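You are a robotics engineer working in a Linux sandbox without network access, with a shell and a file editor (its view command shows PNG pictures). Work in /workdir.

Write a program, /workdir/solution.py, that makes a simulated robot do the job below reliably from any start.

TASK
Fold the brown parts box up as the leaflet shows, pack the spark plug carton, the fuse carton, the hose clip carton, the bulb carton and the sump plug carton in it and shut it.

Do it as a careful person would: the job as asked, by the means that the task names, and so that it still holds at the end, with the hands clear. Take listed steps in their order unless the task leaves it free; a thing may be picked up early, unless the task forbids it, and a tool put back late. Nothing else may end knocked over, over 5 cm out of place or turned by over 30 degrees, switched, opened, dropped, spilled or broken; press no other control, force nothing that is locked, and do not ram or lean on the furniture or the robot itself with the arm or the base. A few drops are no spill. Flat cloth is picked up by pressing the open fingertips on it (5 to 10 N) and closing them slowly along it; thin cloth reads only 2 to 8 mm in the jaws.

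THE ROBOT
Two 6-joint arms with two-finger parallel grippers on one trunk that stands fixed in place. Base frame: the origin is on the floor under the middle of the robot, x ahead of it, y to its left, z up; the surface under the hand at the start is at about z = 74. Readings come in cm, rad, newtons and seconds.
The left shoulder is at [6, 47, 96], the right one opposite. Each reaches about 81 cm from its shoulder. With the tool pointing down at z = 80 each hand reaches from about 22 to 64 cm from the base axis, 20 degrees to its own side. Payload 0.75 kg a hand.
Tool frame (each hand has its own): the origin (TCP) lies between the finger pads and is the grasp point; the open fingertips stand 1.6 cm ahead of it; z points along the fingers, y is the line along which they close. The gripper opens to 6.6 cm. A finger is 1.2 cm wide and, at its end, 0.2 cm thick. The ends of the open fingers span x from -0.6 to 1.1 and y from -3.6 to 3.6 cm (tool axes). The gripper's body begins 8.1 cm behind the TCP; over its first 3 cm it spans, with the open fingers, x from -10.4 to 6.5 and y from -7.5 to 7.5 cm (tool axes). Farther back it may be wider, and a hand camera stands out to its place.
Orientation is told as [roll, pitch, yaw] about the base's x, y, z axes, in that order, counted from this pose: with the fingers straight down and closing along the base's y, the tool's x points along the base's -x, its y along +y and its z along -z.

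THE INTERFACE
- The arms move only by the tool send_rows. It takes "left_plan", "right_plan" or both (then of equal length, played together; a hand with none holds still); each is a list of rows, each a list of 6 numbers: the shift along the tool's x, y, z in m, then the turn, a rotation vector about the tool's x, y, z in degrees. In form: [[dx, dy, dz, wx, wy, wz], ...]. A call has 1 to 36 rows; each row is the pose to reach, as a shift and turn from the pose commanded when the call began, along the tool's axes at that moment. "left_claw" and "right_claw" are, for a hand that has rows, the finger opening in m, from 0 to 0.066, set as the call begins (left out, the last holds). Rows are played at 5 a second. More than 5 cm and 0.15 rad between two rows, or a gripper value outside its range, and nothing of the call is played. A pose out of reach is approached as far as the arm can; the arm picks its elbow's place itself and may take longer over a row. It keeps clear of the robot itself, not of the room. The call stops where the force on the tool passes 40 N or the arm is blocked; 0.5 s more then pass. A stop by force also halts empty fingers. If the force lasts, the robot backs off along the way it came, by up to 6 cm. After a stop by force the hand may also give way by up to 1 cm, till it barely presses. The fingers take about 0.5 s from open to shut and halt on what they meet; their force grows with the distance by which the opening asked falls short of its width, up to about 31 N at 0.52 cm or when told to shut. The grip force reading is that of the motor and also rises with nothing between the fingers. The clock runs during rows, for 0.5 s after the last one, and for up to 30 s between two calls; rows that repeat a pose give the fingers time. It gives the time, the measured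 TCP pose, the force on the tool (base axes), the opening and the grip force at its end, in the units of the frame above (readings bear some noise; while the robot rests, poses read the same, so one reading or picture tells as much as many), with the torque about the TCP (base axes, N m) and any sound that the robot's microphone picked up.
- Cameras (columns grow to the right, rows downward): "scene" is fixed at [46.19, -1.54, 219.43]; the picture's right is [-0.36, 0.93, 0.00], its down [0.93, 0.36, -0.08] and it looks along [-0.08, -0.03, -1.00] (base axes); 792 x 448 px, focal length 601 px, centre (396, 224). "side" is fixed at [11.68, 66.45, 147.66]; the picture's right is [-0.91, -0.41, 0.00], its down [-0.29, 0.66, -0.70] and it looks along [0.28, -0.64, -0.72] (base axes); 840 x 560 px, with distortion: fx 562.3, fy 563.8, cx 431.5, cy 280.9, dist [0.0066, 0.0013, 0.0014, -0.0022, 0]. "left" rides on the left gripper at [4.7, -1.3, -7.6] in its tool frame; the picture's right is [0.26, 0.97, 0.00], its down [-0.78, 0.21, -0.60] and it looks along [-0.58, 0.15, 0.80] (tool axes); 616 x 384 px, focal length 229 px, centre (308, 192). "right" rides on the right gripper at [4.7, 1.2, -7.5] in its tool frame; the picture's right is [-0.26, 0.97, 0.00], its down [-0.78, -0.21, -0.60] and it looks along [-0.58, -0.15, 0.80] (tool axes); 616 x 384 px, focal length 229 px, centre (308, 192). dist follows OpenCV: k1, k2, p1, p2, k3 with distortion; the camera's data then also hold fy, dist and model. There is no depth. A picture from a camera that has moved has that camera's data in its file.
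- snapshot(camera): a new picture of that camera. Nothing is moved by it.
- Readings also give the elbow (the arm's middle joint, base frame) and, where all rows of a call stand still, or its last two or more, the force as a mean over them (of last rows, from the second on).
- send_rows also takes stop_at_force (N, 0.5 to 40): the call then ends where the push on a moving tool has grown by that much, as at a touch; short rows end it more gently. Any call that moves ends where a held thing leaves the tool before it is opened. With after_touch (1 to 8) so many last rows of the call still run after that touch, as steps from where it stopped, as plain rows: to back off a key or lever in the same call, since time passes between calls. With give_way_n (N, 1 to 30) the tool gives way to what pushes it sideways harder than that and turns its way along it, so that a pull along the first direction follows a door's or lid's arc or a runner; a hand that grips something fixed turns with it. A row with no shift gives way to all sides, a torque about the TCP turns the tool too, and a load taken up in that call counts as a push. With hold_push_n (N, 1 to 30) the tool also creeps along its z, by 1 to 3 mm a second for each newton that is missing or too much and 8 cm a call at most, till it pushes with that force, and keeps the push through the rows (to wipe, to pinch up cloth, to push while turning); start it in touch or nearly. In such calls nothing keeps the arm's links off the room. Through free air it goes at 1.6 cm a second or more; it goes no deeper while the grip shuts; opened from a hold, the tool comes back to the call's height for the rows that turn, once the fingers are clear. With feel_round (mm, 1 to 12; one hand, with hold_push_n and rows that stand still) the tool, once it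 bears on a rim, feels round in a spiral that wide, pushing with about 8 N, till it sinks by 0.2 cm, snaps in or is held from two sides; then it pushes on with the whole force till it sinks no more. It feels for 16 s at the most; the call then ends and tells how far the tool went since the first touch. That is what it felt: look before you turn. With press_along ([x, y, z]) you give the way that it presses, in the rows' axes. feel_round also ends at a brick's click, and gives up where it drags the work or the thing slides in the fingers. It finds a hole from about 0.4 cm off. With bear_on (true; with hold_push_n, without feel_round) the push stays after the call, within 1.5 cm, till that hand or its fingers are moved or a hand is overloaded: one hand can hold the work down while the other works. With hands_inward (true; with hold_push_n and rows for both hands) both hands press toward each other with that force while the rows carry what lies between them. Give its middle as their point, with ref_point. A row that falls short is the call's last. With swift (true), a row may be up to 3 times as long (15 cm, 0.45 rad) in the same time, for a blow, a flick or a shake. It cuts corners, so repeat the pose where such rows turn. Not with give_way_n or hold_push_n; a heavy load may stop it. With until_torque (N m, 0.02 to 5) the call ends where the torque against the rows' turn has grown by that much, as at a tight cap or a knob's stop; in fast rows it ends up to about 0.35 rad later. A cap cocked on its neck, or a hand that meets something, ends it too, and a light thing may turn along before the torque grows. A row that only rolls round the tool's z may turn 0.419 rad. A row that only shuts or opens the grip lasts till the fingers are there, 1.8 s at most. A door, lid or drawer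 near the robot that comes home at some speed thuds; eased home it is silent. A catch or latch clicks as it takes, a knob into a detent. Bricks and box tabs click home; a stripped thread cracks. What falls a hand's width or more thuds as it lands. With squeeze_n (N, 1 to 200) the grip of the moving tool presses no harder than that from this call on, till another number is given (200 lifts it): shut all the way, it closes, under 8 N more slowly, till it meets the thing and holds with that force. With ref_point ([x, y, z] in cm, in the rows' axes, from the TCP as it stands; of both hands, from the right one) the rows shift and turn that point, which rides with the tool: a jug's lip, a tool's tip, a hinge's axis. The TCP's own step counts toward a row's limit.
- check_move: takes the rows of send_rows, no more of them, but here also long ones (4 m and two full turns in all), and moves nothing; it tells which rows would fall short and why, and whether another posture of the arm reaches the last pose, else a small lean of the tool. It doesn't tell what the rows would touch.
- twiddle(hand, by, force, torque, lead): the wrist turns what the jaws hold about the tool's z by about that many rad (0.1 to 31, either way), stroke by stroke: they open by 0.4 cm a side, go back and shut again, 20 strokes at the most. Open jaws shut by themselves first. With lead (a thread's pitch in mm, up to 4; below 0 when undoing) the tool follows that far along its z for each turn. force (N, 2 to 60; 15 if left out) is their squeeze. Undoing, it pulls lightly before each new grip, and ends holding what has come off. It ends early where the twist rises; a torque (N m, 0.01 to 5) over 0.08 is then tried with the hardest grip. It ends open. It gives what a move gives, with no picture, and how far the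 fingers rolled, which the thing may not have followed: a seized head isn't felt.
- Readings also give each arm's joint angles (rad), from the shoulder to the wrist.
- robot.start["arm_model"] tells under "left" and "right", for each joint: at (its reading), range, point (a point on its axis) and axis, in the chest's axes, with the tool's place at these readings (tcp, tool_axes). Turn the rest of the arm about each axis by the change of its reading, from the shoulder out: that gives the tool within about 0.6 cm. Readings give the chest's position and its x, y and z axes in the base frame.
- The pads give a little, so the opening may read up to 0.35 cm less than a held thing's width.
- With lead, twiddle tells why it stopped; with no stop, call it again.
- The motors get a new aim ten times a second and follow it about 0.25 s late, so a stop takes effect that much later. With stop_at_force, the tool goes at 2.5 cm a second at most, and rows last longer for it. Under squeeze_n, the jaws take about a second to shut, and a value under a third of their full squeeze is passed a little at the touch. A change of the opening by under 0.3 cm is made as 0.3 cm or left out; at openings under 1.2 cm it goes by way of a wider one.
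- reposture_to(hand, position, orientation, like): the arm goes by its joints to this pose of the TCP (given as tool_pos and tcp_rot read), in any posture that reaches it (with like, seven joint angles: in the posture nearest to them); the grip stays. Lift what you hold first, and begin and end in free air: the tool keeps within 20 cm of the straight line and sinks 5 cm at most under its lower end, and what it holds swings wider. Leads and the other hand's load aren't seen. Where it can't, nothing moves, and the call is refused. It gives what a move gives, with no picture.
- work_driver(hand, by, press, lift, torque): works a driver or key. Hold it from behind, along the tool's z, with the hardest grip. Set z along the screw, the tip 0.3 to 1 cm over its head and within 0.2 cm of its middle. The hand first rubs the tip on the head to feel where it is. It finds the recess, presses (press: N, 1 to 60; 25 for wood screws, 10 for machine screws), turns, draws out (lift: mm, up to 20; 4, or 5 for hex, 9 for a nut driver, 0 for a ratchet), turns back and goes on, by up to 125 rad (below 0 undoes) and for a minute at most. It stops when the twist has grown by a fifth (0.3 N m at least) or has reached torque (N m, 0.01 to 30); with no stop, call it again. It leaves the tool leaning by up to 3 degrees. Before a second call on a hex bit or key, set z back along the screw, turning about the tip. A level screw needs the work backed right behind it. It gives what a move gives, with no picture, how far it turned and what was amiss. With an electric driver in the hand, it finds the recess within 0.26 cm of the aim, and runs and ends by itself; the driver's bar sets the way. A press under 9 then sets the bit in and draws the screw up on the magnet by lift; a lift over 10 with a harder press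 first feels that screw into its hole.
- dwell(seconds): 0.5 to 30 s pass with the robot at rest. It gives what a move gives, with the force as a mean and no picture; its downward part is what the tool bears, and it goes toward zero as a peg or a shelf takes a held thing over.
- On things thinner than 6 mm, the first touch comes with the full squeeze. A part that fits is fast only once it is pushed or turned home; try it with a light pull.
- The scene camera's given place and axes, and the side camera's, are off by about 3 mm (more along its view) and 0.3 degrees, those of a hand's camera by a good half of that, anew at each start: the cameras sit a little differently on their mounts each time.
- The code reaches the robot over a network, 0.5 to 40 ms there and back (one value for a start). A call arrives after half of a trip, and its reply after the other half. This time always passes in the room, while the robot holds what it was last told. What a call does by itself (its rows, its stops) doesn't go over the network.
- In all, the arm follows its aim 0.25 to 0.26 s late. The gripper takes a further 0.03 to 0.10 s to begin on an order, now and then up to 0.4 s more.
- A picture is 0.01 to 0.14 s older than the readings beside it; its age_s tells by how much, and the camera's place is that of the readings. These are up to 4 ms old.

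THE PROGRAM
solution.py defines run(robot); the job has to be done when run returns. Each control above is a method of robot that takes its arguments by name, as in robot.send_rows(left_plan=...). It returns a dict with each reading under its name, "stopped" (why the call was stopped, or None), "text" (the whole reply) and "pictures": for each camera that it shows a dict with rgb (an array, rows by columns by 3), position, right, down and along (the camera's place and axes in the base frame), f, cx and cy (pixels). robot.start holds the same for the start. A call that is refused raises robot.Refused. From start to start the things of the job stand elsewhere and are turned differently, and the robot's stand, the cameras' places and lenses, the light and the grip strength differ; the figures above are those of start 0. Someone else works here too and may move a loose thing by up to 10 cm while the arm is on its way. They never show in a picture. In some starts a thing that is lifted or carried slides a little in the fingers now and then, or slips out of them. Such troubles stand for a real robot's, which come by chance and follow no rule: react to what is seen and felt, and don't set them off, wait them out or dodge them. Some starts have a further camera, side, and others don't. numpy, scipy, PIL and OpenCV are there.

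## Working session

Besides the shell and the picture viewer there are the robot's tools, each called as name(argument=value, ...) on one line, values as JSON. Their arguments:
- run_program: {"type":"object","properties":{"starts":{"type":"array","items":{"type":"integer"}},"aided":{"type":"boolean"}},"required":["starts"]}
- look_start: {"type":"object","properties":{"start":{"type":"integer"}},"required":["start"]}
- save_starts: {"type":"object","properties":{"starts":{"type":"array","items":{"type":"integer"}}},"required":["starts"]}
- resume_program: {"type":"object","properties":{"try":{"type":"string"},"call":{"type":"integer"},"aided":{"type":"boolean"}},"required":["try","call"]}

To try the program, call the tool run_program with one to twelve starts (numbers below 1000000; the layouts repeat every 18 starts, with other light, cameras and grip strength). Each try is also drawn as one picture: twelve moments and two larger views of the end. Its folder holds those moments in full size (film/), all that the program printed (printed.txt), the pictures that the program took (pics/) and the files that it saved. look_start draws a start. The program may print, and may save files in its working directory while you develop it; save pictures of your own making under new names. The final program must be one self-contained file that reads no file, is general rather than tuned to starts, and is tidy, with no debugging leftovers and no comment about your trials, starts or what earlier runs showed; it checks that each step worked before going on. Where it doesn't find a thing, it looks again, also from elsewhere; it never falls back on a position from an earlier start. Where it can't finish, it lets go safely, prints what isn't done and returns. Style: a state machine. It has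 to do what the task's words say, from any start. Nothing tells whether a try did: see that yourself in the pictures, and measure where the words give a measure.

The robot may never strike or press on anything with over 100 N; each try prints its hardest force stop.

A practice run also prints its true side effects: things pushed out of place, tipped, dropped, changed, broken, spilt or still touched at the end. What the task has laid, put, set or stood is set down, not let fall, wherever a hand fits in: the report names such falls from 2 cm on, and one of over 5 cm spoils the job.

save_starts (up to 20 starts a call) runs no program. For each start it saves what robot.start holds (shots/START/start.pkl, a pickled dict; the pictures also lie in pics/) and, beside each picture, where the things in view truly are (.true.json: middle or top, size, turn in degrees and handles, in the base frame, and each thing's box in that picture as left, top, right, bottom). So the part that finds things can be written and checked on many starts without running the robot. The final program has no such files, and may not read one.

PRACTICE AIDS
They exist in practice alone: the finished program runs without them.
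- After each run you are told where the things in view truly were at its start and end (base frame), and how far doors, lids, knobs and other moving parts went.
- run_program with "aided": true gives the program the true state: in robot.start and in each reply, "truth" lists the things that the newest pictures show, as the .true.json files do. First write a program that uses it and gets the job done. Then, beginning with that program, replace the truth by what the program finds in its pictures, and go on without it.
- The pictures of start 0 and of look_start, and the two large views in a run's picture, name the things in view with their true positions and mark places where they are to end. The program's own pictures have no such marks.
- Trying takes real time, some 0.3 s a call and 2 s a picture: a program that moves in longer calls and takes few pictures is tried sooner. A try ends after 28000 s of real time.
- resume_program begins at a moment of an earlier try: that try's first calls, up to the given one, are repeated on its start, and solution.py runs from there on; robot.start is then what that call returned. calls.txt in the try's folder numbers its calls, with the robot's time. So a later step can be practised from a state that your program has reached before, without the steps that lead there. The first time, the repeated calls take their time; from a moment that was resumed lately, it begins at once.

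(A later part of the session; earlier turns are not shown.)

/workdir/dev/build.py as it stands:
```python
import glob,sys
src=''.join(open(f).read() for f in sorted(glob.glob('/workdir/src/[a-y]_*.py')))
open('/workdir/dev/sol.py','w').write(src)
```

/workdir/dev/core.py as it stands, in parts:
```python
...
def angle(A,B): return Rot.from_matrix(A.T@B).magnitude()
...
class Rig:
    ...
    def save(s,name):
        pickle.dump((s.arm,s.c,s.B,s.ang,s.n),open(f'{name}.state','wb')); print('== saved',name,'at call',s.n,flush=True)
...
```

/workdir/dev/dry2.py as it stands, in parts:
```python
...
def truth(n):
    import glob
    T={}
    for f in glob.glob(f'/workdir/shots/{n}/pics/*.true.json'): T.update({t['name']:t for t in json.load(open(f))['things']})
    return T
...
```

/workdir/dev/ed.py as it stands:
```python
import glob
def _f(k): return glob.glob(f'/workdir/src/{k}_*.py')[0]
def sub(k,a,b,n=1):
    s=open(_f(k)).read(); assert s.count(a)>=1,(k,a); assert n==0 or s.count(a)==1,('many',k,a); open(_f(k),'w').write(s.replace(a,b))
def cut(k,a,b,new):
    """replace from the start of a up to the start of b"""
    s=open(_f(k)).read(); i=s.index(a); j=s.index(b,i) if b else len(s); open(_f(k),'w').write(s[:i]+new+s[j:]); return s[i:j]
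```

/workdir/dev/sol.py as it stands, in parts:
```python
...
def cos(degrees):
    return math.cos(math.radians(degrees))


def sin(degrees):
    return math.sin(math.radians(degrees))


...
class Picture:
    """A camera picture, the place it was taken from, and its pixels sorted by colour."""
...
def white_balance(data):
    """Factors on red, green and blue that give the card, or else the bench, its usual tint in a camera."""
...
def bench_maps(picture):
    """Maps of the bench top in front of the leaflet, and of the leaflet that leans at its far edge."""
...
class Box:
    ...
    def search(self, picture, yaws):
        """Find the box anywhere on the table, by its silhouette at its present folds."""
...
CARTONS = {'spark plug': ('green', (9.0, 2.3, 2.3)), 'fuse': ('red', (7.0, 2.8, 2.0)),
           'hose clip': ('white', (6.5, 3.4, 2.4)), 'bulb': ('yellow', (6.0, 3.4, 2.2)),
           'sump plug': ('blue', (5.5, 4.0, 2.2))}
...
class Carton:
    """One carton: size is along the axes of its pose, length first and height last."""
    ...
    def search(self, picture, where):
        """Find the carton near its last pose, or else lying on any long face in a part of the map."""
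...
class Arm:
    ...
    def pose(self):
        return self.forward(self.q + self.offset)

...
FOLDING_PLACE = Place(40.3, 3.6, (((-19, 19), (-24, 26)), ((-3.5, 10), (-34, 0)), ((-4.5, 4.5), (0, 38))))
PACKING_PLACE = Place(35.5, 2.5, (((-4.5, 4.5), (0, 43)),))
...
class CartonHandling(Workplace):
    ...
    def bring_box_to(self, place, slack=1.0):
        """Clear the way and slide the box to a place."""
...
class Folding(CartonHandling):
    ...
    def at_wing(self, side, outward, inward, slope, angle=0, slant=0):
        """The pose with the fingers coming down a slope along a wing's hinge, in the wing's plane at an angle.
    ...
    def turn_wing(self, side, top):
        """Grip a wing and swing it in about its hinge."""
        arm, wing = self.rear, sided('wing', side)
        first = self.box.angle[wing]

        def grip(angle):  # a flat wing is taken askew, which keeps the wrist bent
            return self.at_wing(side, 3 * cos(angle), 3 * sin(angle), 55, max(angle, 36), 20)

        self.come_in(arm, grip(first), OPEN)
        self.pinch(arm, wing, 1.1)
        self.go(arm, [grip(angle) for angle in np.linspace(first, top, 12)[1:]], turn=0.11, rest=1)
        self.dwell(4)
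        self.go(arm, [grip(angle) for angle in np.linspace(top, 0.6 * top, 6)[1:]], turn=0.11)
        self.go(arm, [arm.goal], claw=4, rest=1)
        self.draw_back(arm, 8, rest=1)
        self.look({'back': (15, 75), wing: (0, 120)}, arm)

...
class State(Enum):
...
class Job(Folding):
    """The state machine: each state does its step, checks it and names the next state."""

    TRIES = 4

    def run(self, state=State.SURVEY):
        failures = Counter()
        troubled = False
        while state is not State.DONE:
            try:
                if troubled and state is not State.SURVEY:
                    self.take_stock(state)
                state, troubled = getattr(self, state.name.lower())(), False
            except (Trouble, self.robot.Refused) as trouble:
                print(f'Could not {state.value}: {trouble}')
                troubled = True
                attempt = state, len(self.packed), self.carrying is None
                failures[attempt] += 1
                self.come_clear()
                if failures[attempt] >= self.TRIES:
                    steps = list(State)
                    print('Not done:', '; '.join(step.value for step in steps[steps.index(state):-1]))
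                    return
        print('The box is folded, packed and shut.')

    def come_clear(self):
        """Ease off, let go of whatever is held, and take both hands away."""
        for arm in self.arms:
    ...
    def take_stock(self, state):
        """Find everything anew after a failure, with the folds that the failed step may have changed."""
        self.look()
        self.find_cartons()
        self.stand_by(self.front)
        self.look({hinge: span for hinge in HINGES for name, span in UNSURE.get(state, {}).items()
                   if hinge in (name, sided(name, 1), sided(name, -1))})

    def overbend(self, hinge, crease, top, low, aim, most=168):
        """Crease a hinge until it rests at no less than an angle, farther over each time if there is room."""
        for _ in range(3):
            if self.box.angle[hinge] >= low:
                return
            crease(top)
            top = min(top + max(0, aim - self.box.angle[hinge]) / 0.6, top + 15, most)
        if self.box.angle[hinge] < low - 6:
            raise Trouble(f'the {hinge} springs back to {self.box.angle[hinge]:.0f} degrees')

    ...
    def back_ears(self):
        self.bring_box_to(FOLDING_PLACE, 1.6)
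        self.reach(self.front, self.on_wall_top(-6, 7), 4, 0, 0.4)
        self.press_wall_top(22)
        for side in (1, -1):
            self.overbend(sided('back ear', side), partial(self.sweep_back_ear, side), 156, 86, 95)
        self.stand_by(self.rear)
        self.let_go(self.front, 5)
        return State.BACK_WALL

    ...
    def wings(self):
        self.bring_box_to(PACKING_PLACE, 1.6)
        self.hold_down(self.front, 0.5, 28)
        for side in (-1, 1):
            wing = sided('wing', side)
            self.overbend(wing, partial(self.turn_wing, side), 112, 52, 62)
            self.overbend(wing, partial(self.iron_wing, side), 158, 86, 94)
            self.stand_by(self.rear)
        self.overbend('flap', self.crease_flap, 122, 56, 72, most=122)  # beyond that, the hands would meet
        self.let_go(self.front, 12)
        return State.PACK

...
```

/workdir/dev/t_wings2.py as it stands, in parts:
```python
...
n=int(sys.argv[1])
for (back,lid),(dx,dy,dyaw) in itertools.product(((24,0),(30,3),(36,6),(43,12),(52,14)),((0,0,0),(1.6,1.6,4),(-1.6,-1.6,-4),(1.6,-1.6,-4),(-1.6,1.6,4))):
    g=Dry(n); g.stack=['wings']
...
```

```bash
cd /workdir/dev; cat > e2.py <<'E'
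from ed import *
sub('f','''        first = self.box.angle[wing]

        def grip(angle):  # a flat wing is taken askew, which keeps the wrist bent
            return self.at_wing(side, 3 * cos(angle), 3 * sin(angle), 55, max(angle, 36), 20)
''','''        first, sunk = self.box.angle[wing], 43 - self.box.angle['back']
        slope = 55 + 0.45 * sunk * (side * sunk > 0)  # steeper to a low near wing, flatter to a high far one

        def grip(angle):  # a flat wing is taken askew, which keeps the wrist bent
            return self.at_wing(side, 3 * cos(angle), 3 * sin(angle), slope, max(angle, 36), 20)
''')
sub('g','''    TRIES = 4

    def run(self, state=State.SURVEY):
        failures = Counter()
        troubled = False
        while state is not State.DONE:
            try:
                if troubled and state is not State.SURVEY:
                    self.take_stock(state)
                state, troubled = getattr(self, state.name.lower())(), False
            except (Trouble, self.robot.Refused) as trouble:
                print(f'Could not {state.value}: {trouble}')
                troubled = True
''','''    TRIES = 4

    def __init__(self, robot):
        super().__init__(robot)
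        self.troubled = False

    def run(self, state=State.SURVEY):
        failures = Counter()
        while state is not State.DONE:
            try:
                if self.troubled and state is not State.SURVEY:
                    self.take_stock(state)
                state, self.troubled = getattr(self, state.name.lower())(), False
            except (Trouble, self.robot.Refused) as trouble:
                print(f'Could not {state.value}: {trouble}')
                self.troubled = True
''')
sub('g','''    def overbend(self''','''    def keep_box_at(self, place):
        """Slide the box back if it has strayed; after a failure, even if by little."""
        self.bring_box_to(place, 0.9 if self.troubled else 1.6)

    def overbend(self''')
sub('g','self.bring_box_to(FOLDING_PLACE, 1.6)','self.keep_box_at(FOLDING_PLACE)')
sub('g','self.bring_box_to(PACKING_PLACE, 1.6)','self.keep_box_at(PACKING_PLACE)')
E
python e2.py; python build.py; grep -n "bring_box_to\|keep_box_at" sol.py; sed -i 's/((0,0,0),(1.6,1.6,4),(-1.6,-1.6,-4),(1.6,-1.6,-4),(-1.6,1.6,4))/((0,0,0),(.9,1,2.7),(-.9,-1,-2.7),(.9,-1,-2.7),(-.9,1,2.7))/' t_wings2.py; python t_wings2.py 0; cat devjob.py | head -80
```

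```text
1331:    def bring_box_to(self, place, slack=1.0):
1909:    def keep_box_at(self, place):
1911:        self.bring_box_to(place, 0.9 if self.troubled else 1.6)
1933:        self.bring_box_to(FOLDING_PLACE)
1944:        self.bring_box_to(FOLDING_PLACE)
1953:        self.bring_box_to(FOLDING_PLACE)
1968:        self.keep_box_at(FOLDING_PLACE)
1979:        self.bring_box_to(PACKING_PLACE)
1992:        self.keep_box_at(PACKING_PLACE)
24 0 0 0 q5min 0.29 turn_wing/come_in | max 1.88 crease_flap | apart 3.4 crease_flap | low 3.4 iron_wing
24 0 0.9 1 q5min 0.27 turn_wing/come_in | max 1.86 crease_flap | apart 3.4 crease_flap | low 3.4 iron_wing
24 0 -0.9 -1 q5min 0.31 turn_wing/come_in | max 1.89 crease_flap | apart 3.4 crease_flap | low 3.4 iron_wing
24 0 0.9 -1 q5min 0.30 turn_wing/come_in | max 1.89 crease_flap | apart 3.4 crease_flap | low 3.4 iron_wing
24 0 -0.9 1 q5min 0.27 turn_wing/come_in | max 1.86 crease_flap | apart 3.4 crease_flap | low 3.4 iron_wing
30 3 0 0 q5min 0.30 turn_wing/come_in | max 1.88 crease_flap | apart 3.4 crease_flap | low 4.6 hold_down
30 3 0.9 1 q5min 0.28 turn_wing/come_in | max 1.86 crease_flap | apart 3.4 crease_flap | low 4.6 hold_down
30 3 -0.9 -1 q5min 0.33 turn_wing/come_in | max 1.89 crease_flap | apart 3.4 crease_flap | low 4.6 hold_down
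30 3 0.9 -1 q5min 0.31 turn_wing/come_in | max 1.89 crease_flap | apart 3.4 crease_flap | low 4.6 hold_down
30 3 -0.9 1 q5min 0.29 turn_wing/come_in | max 1.86 crease_flap | apart 3.4 crease_flap | low 4.6 hold_down
36 6 0 0 q5min 0.31 turn_wing/come_in | max 1.88 crease_flap | apart 3.4 crease_flap | low 4.6 hold_down
36 6 0.9 1 q5min 0.30 turn_wing/come_in | max 1.86 crease_flap | apart 3.4 crease_flap | low 4.6 hold_down
36 6 -0.9 -1 q5min 0.34 turn_wing/come_in | max 1.89 crease_flap | apart 3.4 crease_flap | low 4.6 hold_down
36 6 0.9 -1 q5min 0.32 turn_wing/come_in | max 1.89 crease_flap | apart 3.4 crease_flap | low 4.6 hold_down
36 6 -0.9 1 q5min 0.30 turn_wing/come_in | max 1.86 crease_flap | apart 3.4 crease_flap | low 4.6 hold_down
43 12 0 0 q5min 0.33 turn_wing/come_in | max 1.88 crease_flap | apart 3.4 crease_flap | low 4.6 hold_down
43 12 0.9 1 q5min 0.32 turn_wing/come_in | max 1.86 crease_flap | apart 3.4 crease_flap | low 4.6 hold_down
43 12 -0.9 -1 q5min 0.33 iron_wing/come_in | max 1.89 crease_flap | apart 3.4 crease_flap | low 4.6 hold_down
43 12 0.9 -1 q5min 0.34 turn_wing/come_in | max 1.89 crease_flap | apart 3.4 crease_flap | low 4.6 hold_down
43 12 -0.9 1 q5min 0.32 turn_wing/come_in | max 1.86 crease_flap | apart 3.4 crease_flap | low 4.6 hold_down
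52 14 0 0 q5min 0.41 turn_wing/come_in | max 2.09 crease_flap/draw_back | apart 3.2 crease_flap | low 4.6 hold_down
52 14 0.9 1 q5min 0.40 turn_wing/come_in | max 2.09 crease_flap/draw_back | apart 3.2 crease_flap | low 4.6 hold_down
52 14 -0.9 -1 q5min 0.43 turn_wing/come_in | max 2.10 crease_flap/draw_back | apart 3.2 crease_flap | low 4.6 hold_down
52 14 0.9 -1 q5min 0.42 turn_wing/come_in | max 2.11 crease_flap/draw_back | apart 3.2 crease_flap | low 4.6 hold_down
52 14 -0.9 1 q5min 0.40 turn_wing/come_in | max 2.08 crease_flap/draw_back | apart 3.2 crease_flap | low 4.6 hold_down
import sys, pickle, time, traceback, glob, functools, os
sys.path.insert(0,'/workdir/dev')
import sol
from sol import *
np.set_printoptions(precision=2,suppress=True,linewidth=200)
def truth_angles(T,mirror):
    m={'front':'front wall','top':'wall top','inner':'inner wall','back':'back wall','lid':'lid','flap':'lid flap'}
    for s in (1,-1):
        w='right' if s*mirror>0 else 'left'
        for p,q in (('side','side'),('front ear','front ear'),('back ear','back ear'),('wing','lid wing')): m[sided(p,s)]=f'{w} {q}'
    return {k:T['brown parts box '+v]['now'] for k,v in m.items() if 'brown parts box '+v in T}
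class Proxy:
    def __init__(s,r): s.r=r; s.start=r.start; s.Refused=r.Refused; s.n=0; s.T={}; s.fresh={}; s.clock=0; s.job=None; s.watch=None; s.cams=['scene']; s.clicks=0
    def __getattr__(s,name):
        f=getattr(s.r,name)
        def call(**k):
            s.n+=1; x=f(**k); s.clock=x.get('clock',s.clock)
            if x.get('truth'):
                t=x['truth']; s.fresh={a['name']:a for a in (t['things'] if isinstance(t,dict) else t)}; s.T.update(s.fresh)
            if x.get('stopped'): print(f'   !! call {s.n} stopped:',x['stopped'],'|',x['text'][:150].replace('\n',' '))
            for h in re.findall(r'heard:.*',x['text']): print(f'   !! call {s.n}',h); s.clicks+=h.count('click')
            if name!='snapshot':
                j=s.job; extra=''
                if s.watch:
                    new={}
                    for cam in s.cams:
                        y=s.r.snapshot(camera=cam); s.n+=1; t=y['truth']; new.update({a['name']:a for a in (t['things'] if isinstance(t,dict) else t)}); s.T.update(new)
                        pickle.dump(dict(n=s.n,tag=j.stack[-1] if j.stack else '',cam=cam,pic=y['pictures'][cam],T=dict(s.T)),open('watch.pkl','ab'))
                    t=truth_angles(new,j.box.mirror); b=s.T['brown parts box']
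                    extra=f" || {j.box.local(np.array(b['centre']))[:2]} {math.degrees(wrap(math.radians(b['yaw'])-j.box.yaw)):.0f} "+' '.join(f"{t[h]:.1f}" if h in t else '?' for h in s.watch)
                    if s.watch[:3]==['front','top','inner'] and all(h in t for h in s.watch[:3]):
                        P=j.on_inner_wall([t[h] for h in s.watch[:3]],5.17); extra+=f' foot {P[1]:.2f} {P[2]:.2f}'
                with open('trace.txt','a') as o:
                    for a in j.arms:
                        if name=='send_rows' and a.name+'_plan' in k:
                            b=j.box; L=(lambda p:b.local(p)) if b else (lambda p:p); A=b.axes if b else np.eye(3)
                            q=np.delete(x[a.name+'_joint angles'],2); P=a.forward(q+a.offset)
                            o.write(f"{s.n} {s.clock:.0f} {'/'.join(j.stack[-2:])} {a.name[0]} rows {len(k[a.name+'_plan'])} goal {L(a.goal.p)} off {(P.p-a.goal.p)@A} F {np.array(x[a.name+'_ft_force'])@A} push {a.push@A} gap {x[a.name+'_finger_gap']}{extra}\n")
            return x
        return call
class Dev(Job):
    stack=[]
    def __init__(s,robot):
        p=Proxy(robot); p.start=dict(p.start); p.start.setdefault('pictures',{}); super().__init__(p); p.job=s; s.pics=[]
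    def keep(s,tag):
        d={k:v for k,v in s.__dict__.items() if k not in('robot','pics') and not callable(v)}
        pickle.dump((s.robot.n,tag,d),open('states.pkl','ab'))
    def resume(s,run,n):
        f=open(glob.glob(f'/workdir/runs/{run:03d}_start{startno()}/states.pkl')[0],'rb'); st=None
        while True:
            try: k,tag,d=pickle.load(f)
            except EOFError: break
            if k==n: st=d
        s.gains={c:1.0 for c in ('scene','left','right','side')}; s.__dict__.update(st); s.robot.n=n
    def logpic(s,p,cam):
        pickle.dump(dict(n=s.robot.n,tag='/'.join(s.stack[-2:]),cam=cam,pic=p.data,pose=tuple(p.pose),slack=p.slack,box=copy.deepcopy(s.box),cartons=copy.deepcopy(s.cartons),T=dict(s.robot.T),fresh=list(s.robot.fresh),arms=copy.deepcopy(s.arms)),open('log.pkl','ab')); return p
    def hand_picture(s,arm): return s.logpic(super().hand_picture(arm),arm.name)
    def scene_picture(s): return s.logpic(super().scene_picture(),'scene')
    def boxerr(s):
        b=s.robot.T.get('brown parts box'); o=f'box {s.box.centre[:2]} {math.degrees(s.box.yaw):.1f}'
        if b: o+=f" err {s.box.centre[:2]-b['centre'][:2]} {math.degrees(wrap(s.box.yaw-math.radians(b['yaw']))):.1f}"
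        return o
    def look(s,ranges=None,viewer=None,*a,**k):
        r=super().look(ranges,viewer,*a,**k); t=truth_angles(s.robot.T,s.box.mirror)
        print(f'      look@{s.robot.n}',s.boxerr(),' '.join(f"{h}={r[h]:.0f}({t.get(h,'')})" for h in HINGES if h in (ranges or {}) or abs(t.get(h,r[h])-r[h])>7)); return r
    def carterr(s,c):
        t=s.robot.T.get(c.name+' carton'); o=f'{c.name} {c.pose.p} {c.size}'
        if t: o+=f" err {c.pose.p-t['centre']} {(math.degrees(math.atan2(c.pose.R[1,0],c.pose.R[0,0]))-t['yaw']+90)%180-90:.0f} tilt {t.get('tilt')}"
        return o
    def spot(s,arm,c,*a,**k):
        r=super().spot(arm,c,*a,**k); print(f'      spot@{s.robot.n} moved {r:.1f}',s.carterr(c)); return r
    def find_cartons(s):
        super().find_cartons()
        for c in s.cartons: print('      ',s.carterr(c))
    def calibrate_on_blank(s):
        super().calibrate_on_blank(); print('      ',s.boxerr())
        for a in s.arms: print('      ',a.name,np.degrees(a.offset),a.mount[:3],np.degrees(a.mount[3:]))
    def pry(s,*a,**k):
        e=super().pry(*a,**k); print('      ground %.2f'%e.root[2]); return e
def traced(name):
```

```bash
cd /workdir; ls runs/086_start67/pics | head -50; cat runs/086_start67/printed.txt; cat dev/t_all.py
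```

```text
000_left.json
000_left.png
000_right.json
000_right.png
000_scene.json
000_scene.png
000_side.json
000_side.png
004_scene.json
004_scene.png
005_scene.json
005_scene.png
008_left.json
008_left.png
010_left.json
010_left.png
013_left.json
013_left.png
015_left.json
015_left.png
018_left.json
018_left.png
020_left.json
020_left.png
026_right.json
026_right.png
028_right.json
028_right.png
031_right.json
031_right.png
033_right.json
033_right.png
036_right.json
036_right.png
038_right.json
038_right.png
042_scene.json
042_scene.png
043_scene.json
043_scene.png
044_side.json
044_side.png
049_left.json
049_left.png
072_left.json
072_left.png
076_left.json
076_left.png
077_right.json
077_right.png
Could not pack the cartons: the hose clip carton is not where it was
Could not pack the cartons: the hose clip carton is not where it was
Could not pack the cartons: the hose clip carton is not where it was
Could not pack the cartons: the hose clip carton is not where it was
Not done: pack the cartons; shut the lid
import sys,glob,pickle,json,importlib,numpy as np,collections
S=importlib.import_module(sys.argv[1]); globals().update(vars(S))
np.set_printoptions(precision=1,suppress=True)
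rng=np.random.default_rng(0); C=collections.Counter()
for d in sorted(glob.glob('/workdir/shots/*/')):
    st=pickle.load(open(d+'start.pkl','rb')); T={}
    for f in glob.glob(d+'pics/*.true.json'): T.update({t['name']:t for t in json.load(open(f))['things']})
    G={c:white_balance(x) for c,x in st['pictures'].items()}
    bench,leaf=bench_maps(Picture(st['pictures']['scene'],G['scene']))
    for cam in ('scene','side'):
        if cam not in G: continue
        p=Picture(st['pictures'][cam],G[cam]); p.pose=Pose(p.pose.p+rng.normal(0,.25,3),p.pose.R)
        seen={t['name'] for t in json.load(open(glob.glob(d+f'pics/*{cam}*.true.json')[0]))['things']}
        for name in CARTONS:
            if name!='hose clip' and len(sys.argv)<3: continue
            c=Carton(name); r=c.search(p,bench); t=T.get(name+' carton'); vis=name+' carton' in seen
            k='none' if not r else 'unknown' if t is None else 'ok' if np.linalg.norm(c.pose.p-t['centre'])<2 else 'FALSE'
            C[cam,k,vis]+=1
            if k in('FALSE','unknown') or (k=='none' and vis): print(d[15:],cam,name,k,vis,r and c.pose.p,t and t['centre'])
print(sorted(C.items()))
```

```bash
cd /workdir/dev; cat > t67.py <<'E'
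from sol import *
import json,glob
from PIL import Image
np.set_printoptions(precision=1,suppress=True)
def load(f):
    d=json.load(open(f[:-3]+'json')); d['rgb']=np.array(Image.open(f).convert('RGB')); return d
for run in sorted(glob.glob('/workdir/runs/086_start*')):
    S=sorted(glob.glob(run+'/pics/*_scene.png'))
    g=white_balance(load(S[0])); bench,leaf=bench_maps(Picture(load(S[1]),g))
    f=[s for s in S if 40<int(s.split('/')[-1].split('_')[0])<48][-1]
    p=Picture(load(f),g); out=[]
    for name in CARTONS:
        c=Carton(name); r=c.search(p,bench); out.append(f'{name}:{c.pose.p[:2] if r else None}')
    print(run[-7:],f[-13:],*out)
E
(time python t67.py) 2>&1 | tail -16 & (python dry2.py 0 0 1 2 3 13 2>&1 | tail -30); wait
```

```text
start67 043_scene.png spark plug:[64.1  8.2] fuse:[45.1 23. ] hose clip:[21.9 28.6] bulb:[ 43. -45.] sump plug:[ 26.3 -45.8]
start68 043_scene.png spark plug:[30.1 35. ] fuse:[33.  22.5] hose clip:[57.  22.4] bulb:[ 35.8 -42.3] sump plug:[ 57.1 -46.2]
start69 043_scene.png spark plug:[38.8 33.8] fuse:[25.5 27.7] hose clip:[45.4 48. ] bulb:[ 25.7 -28.5] sump plug:[ 58.7 -29.4]
start70 043_scene.png spark plug:[36.6 35.5] fuse:[25.5 30. ] hose clip:[49.7 33.8] bulb:[ 29.9 -39.9] sump plug:[ 46.9 -32.7]
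start71 043_scene.png spark plug:[26.7 24.8] fuse:[37.3 38. ] hose clip:[50.8 33.6] bulb:[ 24.7 -31.9] sump plug:[ 47.3 -42.2]
start72 043_scene.png spark plug:[30.5 39.7] fuse:[55.9 24.5] hose clip:[42.1 37.8] bulb:[ 53.6 -29.5] sump plug:[ 38.6 -45.6]
start73 043_scene.png spark plug:[25.5 30. ] fuse:[59.9 26.1] hose clip:[41.6 34.2] bulb:[ 38.2 -35.9] sump plug:[ 46.1 -34.4]
start74 043_scene.png spark plug:[26.9 43. ] fuse:[43. 46.] hose clip:[54.5 33.1] bulb:[ 44.7 -40.2] sump plug:[ 34.1 -35.3]
start75 043_scene.png spark plug:[48.8 24.5] fuse:[39.6 29.3] hose clip:[32.5 26.6] bulb:[ 29.7 -42.5] sump plug:[ 49.  -40.7]
start76 044_scene.png spark plug:[37.9 28. ] fuse:[26.4 44. ] hose clip:[61.  23.5] bulb:[ 23.8 -45.2] sump plug:[ 42.1 -40.1]
start77 044_scene.png spark plug:[39.8 36.9] fuse:[54.8 25.5] hose clip:[64.3 37.3] bulb:[ 40.  -47.1] sump plug:[ 41.3 -30.9]
start78 043_scene.png spark plug:[26.2 30.6] fuse:[39.4 34.1] hose clip:[54.4 24.8] bulb:[ 58.4 -43.3] sump plug:[ 24.6 -60.1]

real	0m49.662s
user	0m44.431s
sys	0m0.223s
start 0
The box is folded, packed and shut.
  t 1013 calls 539 pics 120 cpu 22 ['spark plug:l:0.0', 'fuse:l:0.2', 'hose clip:l:0.1', 'bulb:r:0.4', 'spark plug:l:1.4', 'fuse:l:2.1', 'hose clip:l:0.2', 'bulb:r:2.0', 'sump plug:r:1.4']
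start 1
   sides t 271 apart 3.6 low 3.4 plat 1.9 leaf 60.2 q1 0.96 cart 1.5 
        leaf sides:1933 bring_box_to:1334 clear_room:1328 set_aside:1284 transfer:1218 row 3/5
The box is folded, packed and shut.
  t 1023 calls 539 pics 120 cpu 22 ['fuse:l:0.7', 'hose clip:l:0.3', 'bulb:r:0.2', 'sump plug:r:0.4', 'spark plug:l:1.8', 'fuse:l:2.1', 'hose clip:l:0.3', 'bulb:r:1.8', 'sump plug:r:1.5']
start 2
The box is folded, packed and shut.
  t 947 calls 482 pics 114 cpu 19 ['sump plug:r:0.1', 'spark plug:l:1.5', 'fuse:l:2.1', 'hose clip:l:0.2', 'bulb:r:2.0', 'sump plug:r:1.3']
start 3
The box is folded, packed and shut.
  t 1024 calls 539 pics 120 cpu 22 ['spark plug:l:0.3', 'fuse:l:0.2', 'hose clip:l:0.2', 'bulb:r:0.2', 'spark plug:l:1.5', 'fuse:l:2.0', 'hose clip:l:0.2', 'bulb:r:1.8', 'sump plug:r:1.4']
start 13
The box is folded, packed and shut.
  t 1015 calls 539 pics 124 cpu 27 ['fuse:l:0.1', 'SLIDE hose clip', 'SLIDE hose clip', 'hose clip:l:0.3', 'SLIDE spark plug', 'SLIDE spark plug', 'spark plug:l:2.0', 'fuse:l:2.0', 'hose clip:l:0.3', 'bulb:r:2.0', 'sump plug:r:1.4']
```

```bash
cd /workdir/dev; python - <<'E'
from dry2 import *
for n in (4,5,6):
    T=truth(n); print(n,{k:v['centre'][:2] for k,v in T.items() if 'carton' in k})
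from PIL import Image
a=[Image.open(f'/workdir/runs/086_start{n}/pics/{f}_scene.png') for n,f in ((77,'044'),(78,'043'))]
w=Image.new('RGB',(a[0].width+a[1].width,max(x.height for x in a))); w.paste(a[0],(0,0)); w.paste(a[1],(a[0].width,0)); w.save('v.png')
E
```

```text
4 {'spark plug carton': [38.2, 27.9], 'fuse carton': [26.9, 43.8], 'hose clip carton': [61.6, 23.2], 'bulb carton': [24.4, -45.3], 'sump plug carton': [42.6, -40.3]}
5 {'spark plug carton': [40.0, 37.6], 'fuse carton': [55.1, 26.3], 'hose clip carton': [64.6, 38.0], 'bulb carton': [40.2, -46.6], 'sump plug carton': [41.6, -30.3]}
6 {'spark plug carton': [25.5, 30.7], 'fuse carton': [38.6, 34.5], 'hose clip carton': [53.6, 25.1], 'bulb carton': [57.8, -42.9], 'sump plug carton': [23.9, -59.7]}
```

View /workdir/dev/v.png

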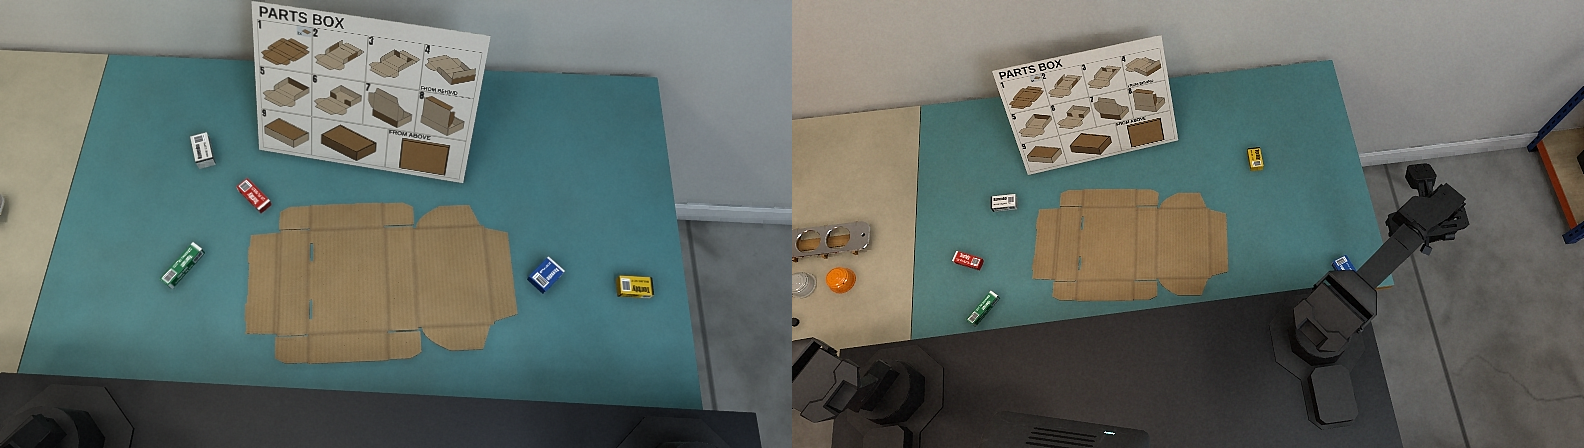

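```bash
cd /workdir/dev; awk 'length>120' sol.py | wc -l; cp sol.py ../solution.py; cp sol.py sol_087.py; rm -rf src_087; cp -r ../src src_087
```

```text
0
```

run_program(starts=[60,67,73,79,80,81,82,83,84,85,86,87])

```text
start 60: the program ran to its end; ended at 1123 s after 688 calls; force stops 0; side effects: none; picture: runs/087_start60/film.png
truly, at the start (base frame, cm): brown parts box middle [39.1, -0.9, 74.1], turned 173.0 degrees; spark plug carton middle [25.5, 30.7, 75.1], turned 137.0 degrees; brown parts box inside top [39.1, -1.1, 74.3], turned 173.0 degrees; fuse carton middle [38.6, 34.5, 75.0], turned -114.0 degrees; hose clip carton middle [53.6, 25.1, 75.2], turned -91.0 degrees; bulb carton middle [57.8, -42.9, 75.1], turned 179.0 degrees; sump plug carton middle [23.9, -59.7, 75.1], turned 19.0 degrees; brown parts box back wall middle [37.8, -10.9, 74.1], turned to -0.0 degrees (shut 90.0, open 0.0); brown parts box right back ear middle [25.1, -9.2, 74.1], turned to 0.0 degrees (shut 90.0, open 0.0); brown parts box lid middle [36.6, -20.4, 74.1], turned to -0.0 degrees (shut 90.0, open 0.0); brown parts box front wall middle [40.4, 9.1, 74.1], turned to -0.0 degrees (shut 90.0, open 0.0); brown parts box right front ear middle [27.7, 10.6, 74.1], turned to -0.0 degrees (shut 90.0, open 0.0); brown parts box right lid wing middle [25.0, -19.2, 74.1], turned to 0.0 degrees (shut 90.0, open 0.0); brown parts box wall top middle [40.7, 12.0, 74.1], turned to -0.0 degrees (shut 90.0, open 0.0); brown parts box inner wall middle [41.1, 15.0, 74.1], turned to -0.0 degrees (shut 90.0, open 0.0); brown parts box right side middle [26.4, 0.7, 74.1], turned to 0.0 degrees (shut 90.0, open 0.0)
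truly, at the end (base frame, cm): brown parts box middle [35.2, 1.9, 74.1], turned 178.0 degrees; spark plug carton middle [39.4, 4.6, 75.4], turned 177.0 degrees; brown parts box inside top [35.2, 1.7, 74.3], turned 178.0 degrees; hose clip carton middle [35.2, -1.0, 75.5], turned -92.0 degrees; bulb carton middle [40.3, -1.1, 75.4], turned -93.0 degrees; sump plug carton middle [30.2, -0.3, 75.4], turned -93.0 degrees; amber lens middle [37.8, 66.2, 75.9], turned -90.0 degrees; clear lens middle [37.8, 75.9, 75.9], turned -90.0 degrees; red lens middle [37.8, 85.6, 75.9], turned -90.0 degrees; chrome bezel middle [48.8, 74.6, 76.0], turned -90.0 degrees; bezel rest middle [48.8, 74.6, 74.8], turned -90.0 degrees
truly, parts that move: brown parts box back wall turns from 90 (shut) to 0 (open) degrees: -0 at the start, -2.7 to 90.6 on the way, 87.8 at the end; brown parts box right back ear turns from 90 (shut) to 0 (open) degrees: 0 at the start, -62.8 to 167.8 on the way, 99.2 at the end; brown parts box lid turns from 90 (shut) to 0 (open) degrees: -0 at the start, -1.7 to 94.6 on the way, 94.6 at the end; brown parts box front wall turns from 90 (shut) to 0 (open) degrees: -0 at the start, -0 to 90.6 on the way, 89.5 at the end; brown parts box right front ear turns from 90 (shut) to 0 (open) degrees: -0 at the start, -59.8 to 151.3 on the way, 89.6 at the end; brown parts box right lid wing turns from 90 (shut) to 0 (open) degrees: 0 at the start, 0 to 152.9 on the way, 90.6 at the end; brown parts box wall top turns from 90 (shut) to 0 (open) degrees: -0 at the start, -0.5 to 94.9 on the way, 91.3 at the end; brown parts box inner wall turns from 90 (shut) to 0 (open) degrees: -0 at the start, -0.2 to 138.1 on the way, 87.9 at the end
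The box is folded, packed and shut.

start 67: the program ran to its end; ended at 1533 s after 1006 calls; force stops 0; side effects: none; picture: runs/087_start67/film.png
truly, at the start (base frame, cm): brown parts box middle [41.0, -6.7, 74.1], turned 158.0 degrees; spark plug carton middle [63.8, 8.3, 75.1], turned -98.0 degrees; brown parts box inside top [41.0, -6.9, 74.3], turned 158.0 degrees; fuse carton middle [45.0, 23.2, 75.0], turned 165.0 degrees; hose clip carton middle [21.8, 28.9, 75.2], turned -90.0 degrees; bulb carton middle [42.5, -44.6, 75.1], turned 72.0 degrees; sump plug carton middle [25.9, -45.2, 75.1], turned -138.0 degrees; brown parts box right front ear middle [32.9, 7.3, 74.1], turned to -0.0 degrees (shut 90.0, open 0.0); brown parts box lid middle [33.7, -24.9, 74.1], turned to -0.0 degrees (shut 90.0, open 0.0); brown parts box back wall middle [37.3, -16.1, 74.1], turned to -0.0 degrees (shut 90.0, open 0.0); brown parts box left lid wing middle [44.5, -29.6, 74.1], turned to 0.0 degrees (shut 90.0, open 0.0); brown parts box lid flap middle [30.4, -33.4, 74.1], turned to 0.0 degrees (shut 90.0, open 0.0); brown parts box wall top middle [45.9, 5.4, 74.1], turned to -0.0 degrees (shut 90.0, open 0.0); brown parts box right lid wing middle [22.8, -20.9, 74.1], turned to 0.0 degrees (shut 90.0, open 0.0); brown parts box inner wall middle [47.0, 8.1, 74.1], turned to -0.0 degrees (shut 90.0, open 0.0); brown parts box left back ear middle [49.2, -20.8, 74.1], turned to 0.0 degrees (shut 90.0, open 0.0)
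truly, at the end (base frame, cm): brown parts box middle [36.3, 2.0, 74.1], turned 180.0 degrees; spark plug carton middle [64.2, 8.4, 75.1], turned -101.0 degrees; brown parts box inside top [36.3, 1.9, 74.3], turned 180.0 degrees; fuse carton middle [50.3, 32.0, 75.0], turned 163.0 degrees; hose clip carton middle [27.9, 42.0, 75.2], turned 0.0 degrees; bulb carton middle [42.5, -44.6, 75.1], turned 72.0 degrees; sump plug carton middle [25.9, -45.2, 75.1], turned -138.0 degrees; amber lens middle [37.8, 66.2, 75.9], turned -90.0 degrees; clear lens middle [37.8, 75.9, 75.9], turned -90.0 degrees; red lens middle [37.8, 85.6, 75.9], turned -90.0 degrees; chrome bezel middle [48.8, 74.6, 76.0], turned -90.0 degrees; bezel rest middle [48.8, 74.6, 74.8], turned -90.0 degrees
truly, parts that move: brown parts box right front ear turns from 90 (shut) to 0 (open) degrees: -0 at the start, -48.6 to 150.9 on the way, 89.6 at the end; brown parts box lid turns from 90 (shut) to 0 (open) degrees: -0 at the start, -1.6 to 5.2 on the way, 0.3 at the end; brown parts box back wall turns from 90 (shut) to 0 (open) degrees: -0 at the start, -1.5 to 90.6 on the way, 37.7 at the end; brown parts box left lid wing turns from 90 (shut) to 0 (open) degrees: 0 at the start, 0 to 154.3 on the way, 92 at the end; brown parts box lid flap turns from 90 (shut) to 0 (open) degrees: 0 at the start, -20.2 to 120.9 on the way, 71.4 at the end; brown parts box wall top turns from 90 (shut) to 0 (open) degrees: -0 at the start, -0.5 to 94.8 on the way, 91.6 at the end; brown parts box right lid wing turns from 90 (shut) to 0 (open) degrees: 0 at the start, 0 to 155.8 on the way, 93.3 at the end; brown parts box inner wall turns from 90 (shut) to 0 (open) degrees: -0 at the start, -0.2 to 139.7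 on the way, 87.7 at the end
Could not pack the cartons: the spark plug carton does not go into the box
Could not pack the cartons: the spark plug carton does not go into the box
Could not pack the cartons: the spark plug carton does not go into the box
Could not pack the cartons: the spark plug carton does not go into the box
Not done: pack the cartons; shut the lid

start 73: the program ran to its end; ended at 1099 s after 668 calls; force stops 0; side effects: none; picture: runs/087_start73/film.png
truly, at the start (base frame, cm): brown parts box middle [36.6, 5.7, 74.1], turned 161.0 degrees; spark plug carton middle [25.6, 29.8, 75.1], turned -7.0 degrees; brown parts box inside top [36.6, 5.5, 74.3], turned 161.0 degrees; fuse carton middle [59.8, 26.0, 75.0], turned 2.0 degrees; hose clip carton middle [41.5, 34.2, 75.2], turned -71.0 degrees; bulb carton middle [38.1, -35.9, 75.1], turned 110.0 degrees; sump plug carton middle [46.0, -34.4, 75.1], turned -59.0 degrees; brown parts box lid middle [30.1, -12.8, 74.1], turned to -0.0 degrees (shut 90.0, open 0.0); brown parts box back wall middle [33.3, -3.8, 74.1], turned to -0.0 degrees (shut 90.0, open 0.0); brown parts box left lid wing middle [41.0, -17.0, 74.1], turned to 0.0 degrees (shut 90.0, open 0.0); brown parts box left back ear middle [45.4, -8.0, 74.1], turned to 0.0 degrees (shut 90.0, open 0.0); brown parts box lid flap middle [27.1, -21.4, 74.1], turned to 0.0 degrees (shut 90.0, open 0.0); brown parts box right lid wing middle [19.0, -9.3, 74.1], turned to 0.0 degrees (shut 90.0, open 0.0); brown parts box right back ear middle [21.2, 0.5, 74.1], turned to 0.0 degrees (shut 90.0, open 0.0); brown parts box left side middle [48.7, 1.4, 74.1], turned to 0.0 degrees (shut 90.0, open 0.0); brown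 parts box right front ear middle [27.9, 19.4, 74.1], turned to -0.0 degrees (shut 90.0, open 0.0)
truly, at the end (base frame, cm): brown parts box middle [35.1, 1.6, 74.1], turned 178.0 degrees; spark plug carton middle [39.2, 4.3, 75.4], turned 178.0 degrees; brown parts box inside top [35.1, 1.4, 74.3], turned 178.0 degrees; fuse carton middle [30.2, 4.3, 75.3], turned -2.0 degrees; hose clip carton middle [35.1, -1.6, 75.5], turned -93.0 degrees; bulb carton middle [39.9, -1.0, 75.4], turned -92.0 degrees; sump plug carton middle [30.0, -0.8, 75.4], turned 87.0 degrees; amber lens middle [37.8, 76.2, 75.9], turned -90.0 degrees; clear lens middle [37.8, 85.9, 75.9], turned -90.0 degrees; chrome bezel middle [48.8, 84.6, 76.0], turned -90.0 degrees; red lens middle [37.8, 95.6, 75.9], turned -90.0 degrees
truly, parts that move: brown parts box lid turns from 90 (shut) to 0 (open) degrees: -0 at the start, -1.5 to 94.8 on the way, 94.8 at the end; brown parts box back wall turns from 90 (shut) to 0 (open) degrees: -0 at the start, -2.2 to 90.7 on the way, 88.2 at the end; brown parts box left lid wing turns from 90 (shut) to 0 (open) degrees: 0 at the start, 0 to 164.5 on the way, 88.7 at the end; brown parts box left back ear turns from 90 (shut) to 0 (open) degrees: 0 at the start, -71.7 to 159.3 on the way, 96 at the end; brown parts box lid flap turns from 90 (shut) to 0 (open) degrees: 0 at the start, -20.3 to 120.8 on the way, 85 at the end; brown parts box right lid wing turns from 90 (shut) to 0 (open) degrees: 0 at the start, 0 to 153.3 on the way, 90.9 at the end; brown parts box right back ear turns from 90 (shut) to 0 (open) degrees: 0 at the start, -60.8 to 169.3 on the way, 100.2 at the end; brown parts box left side turns from 90 (shut) to 0 (open) degrees: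 0 at the start, 0 to 158.9 on the way, 90.5 at the end
The box is folded, packed and shut.

start 79: the program ran to its end; ended at 1116 s after 672 calls; force stops 0; side effects: none; picture: runs/087_start79/film.png
truly, at the start (base frame, cm): brown parts box middle [44.1, -9.6, 74.1], turned 27.0 degrees; spark plug carton middle [49.1, 45.0, 75.1], turned 159.0 degrees; brown parts box inside top [44.0, -9.5, 74.3], turned 27.0 degrees; fuse carton middle [33.7, 30.1, 75.0], turned -106.0 degrees; hose clip carton middle [59.2, 26.5, 75.2], turned -25.0 degrees; bulb carton middle [26.6, -30.2, 75.1], turned -145.0 degrees; sump plug carton middle [45.2, -35.9, 75.1], turned 61.0 degrees; brown parts box lid flap middle [31.0, 16.0, 74.1], turned to 0.0 degrees (shut 90.0, open 0.0); brown parts box lid middle [35.2, 7.9, 74.1], turned to 0.0 degrees (shut 90.0, open 0.0); brown parts box left lid wing middle [24.6, 2.8, 74.1], turned to 0.0 degrees (shut 90.0, open 0.0); brown parts box right lid wing middle [45.4, 13.5, 74.1], turned to 0.0 degrees (shut 90.0, open 0.0); brown parts box back wall middle [39.5, -0.7, 74.1], turned to -0.0 degrees (shut 90.0, open 0.0); brown parts box left back ear middle [28.1, -6.5, 74.1], turned to 0.0 degrees (shut 90.0, open 0.0); brown parts box left side middle [32.7, -15.5, 74.1], turned to 0.0 degrees (shut 90.0, open 0.0); brown parts box right back ear middle [50.9, 5.1, 74.1], turned to 0.0 degrees (shut 90.0, open 0.0); brown parts box left front ear middle [37.2, -24.4, 74.1], turned to -0.0 degrees (shut 90.0, open 0.0)
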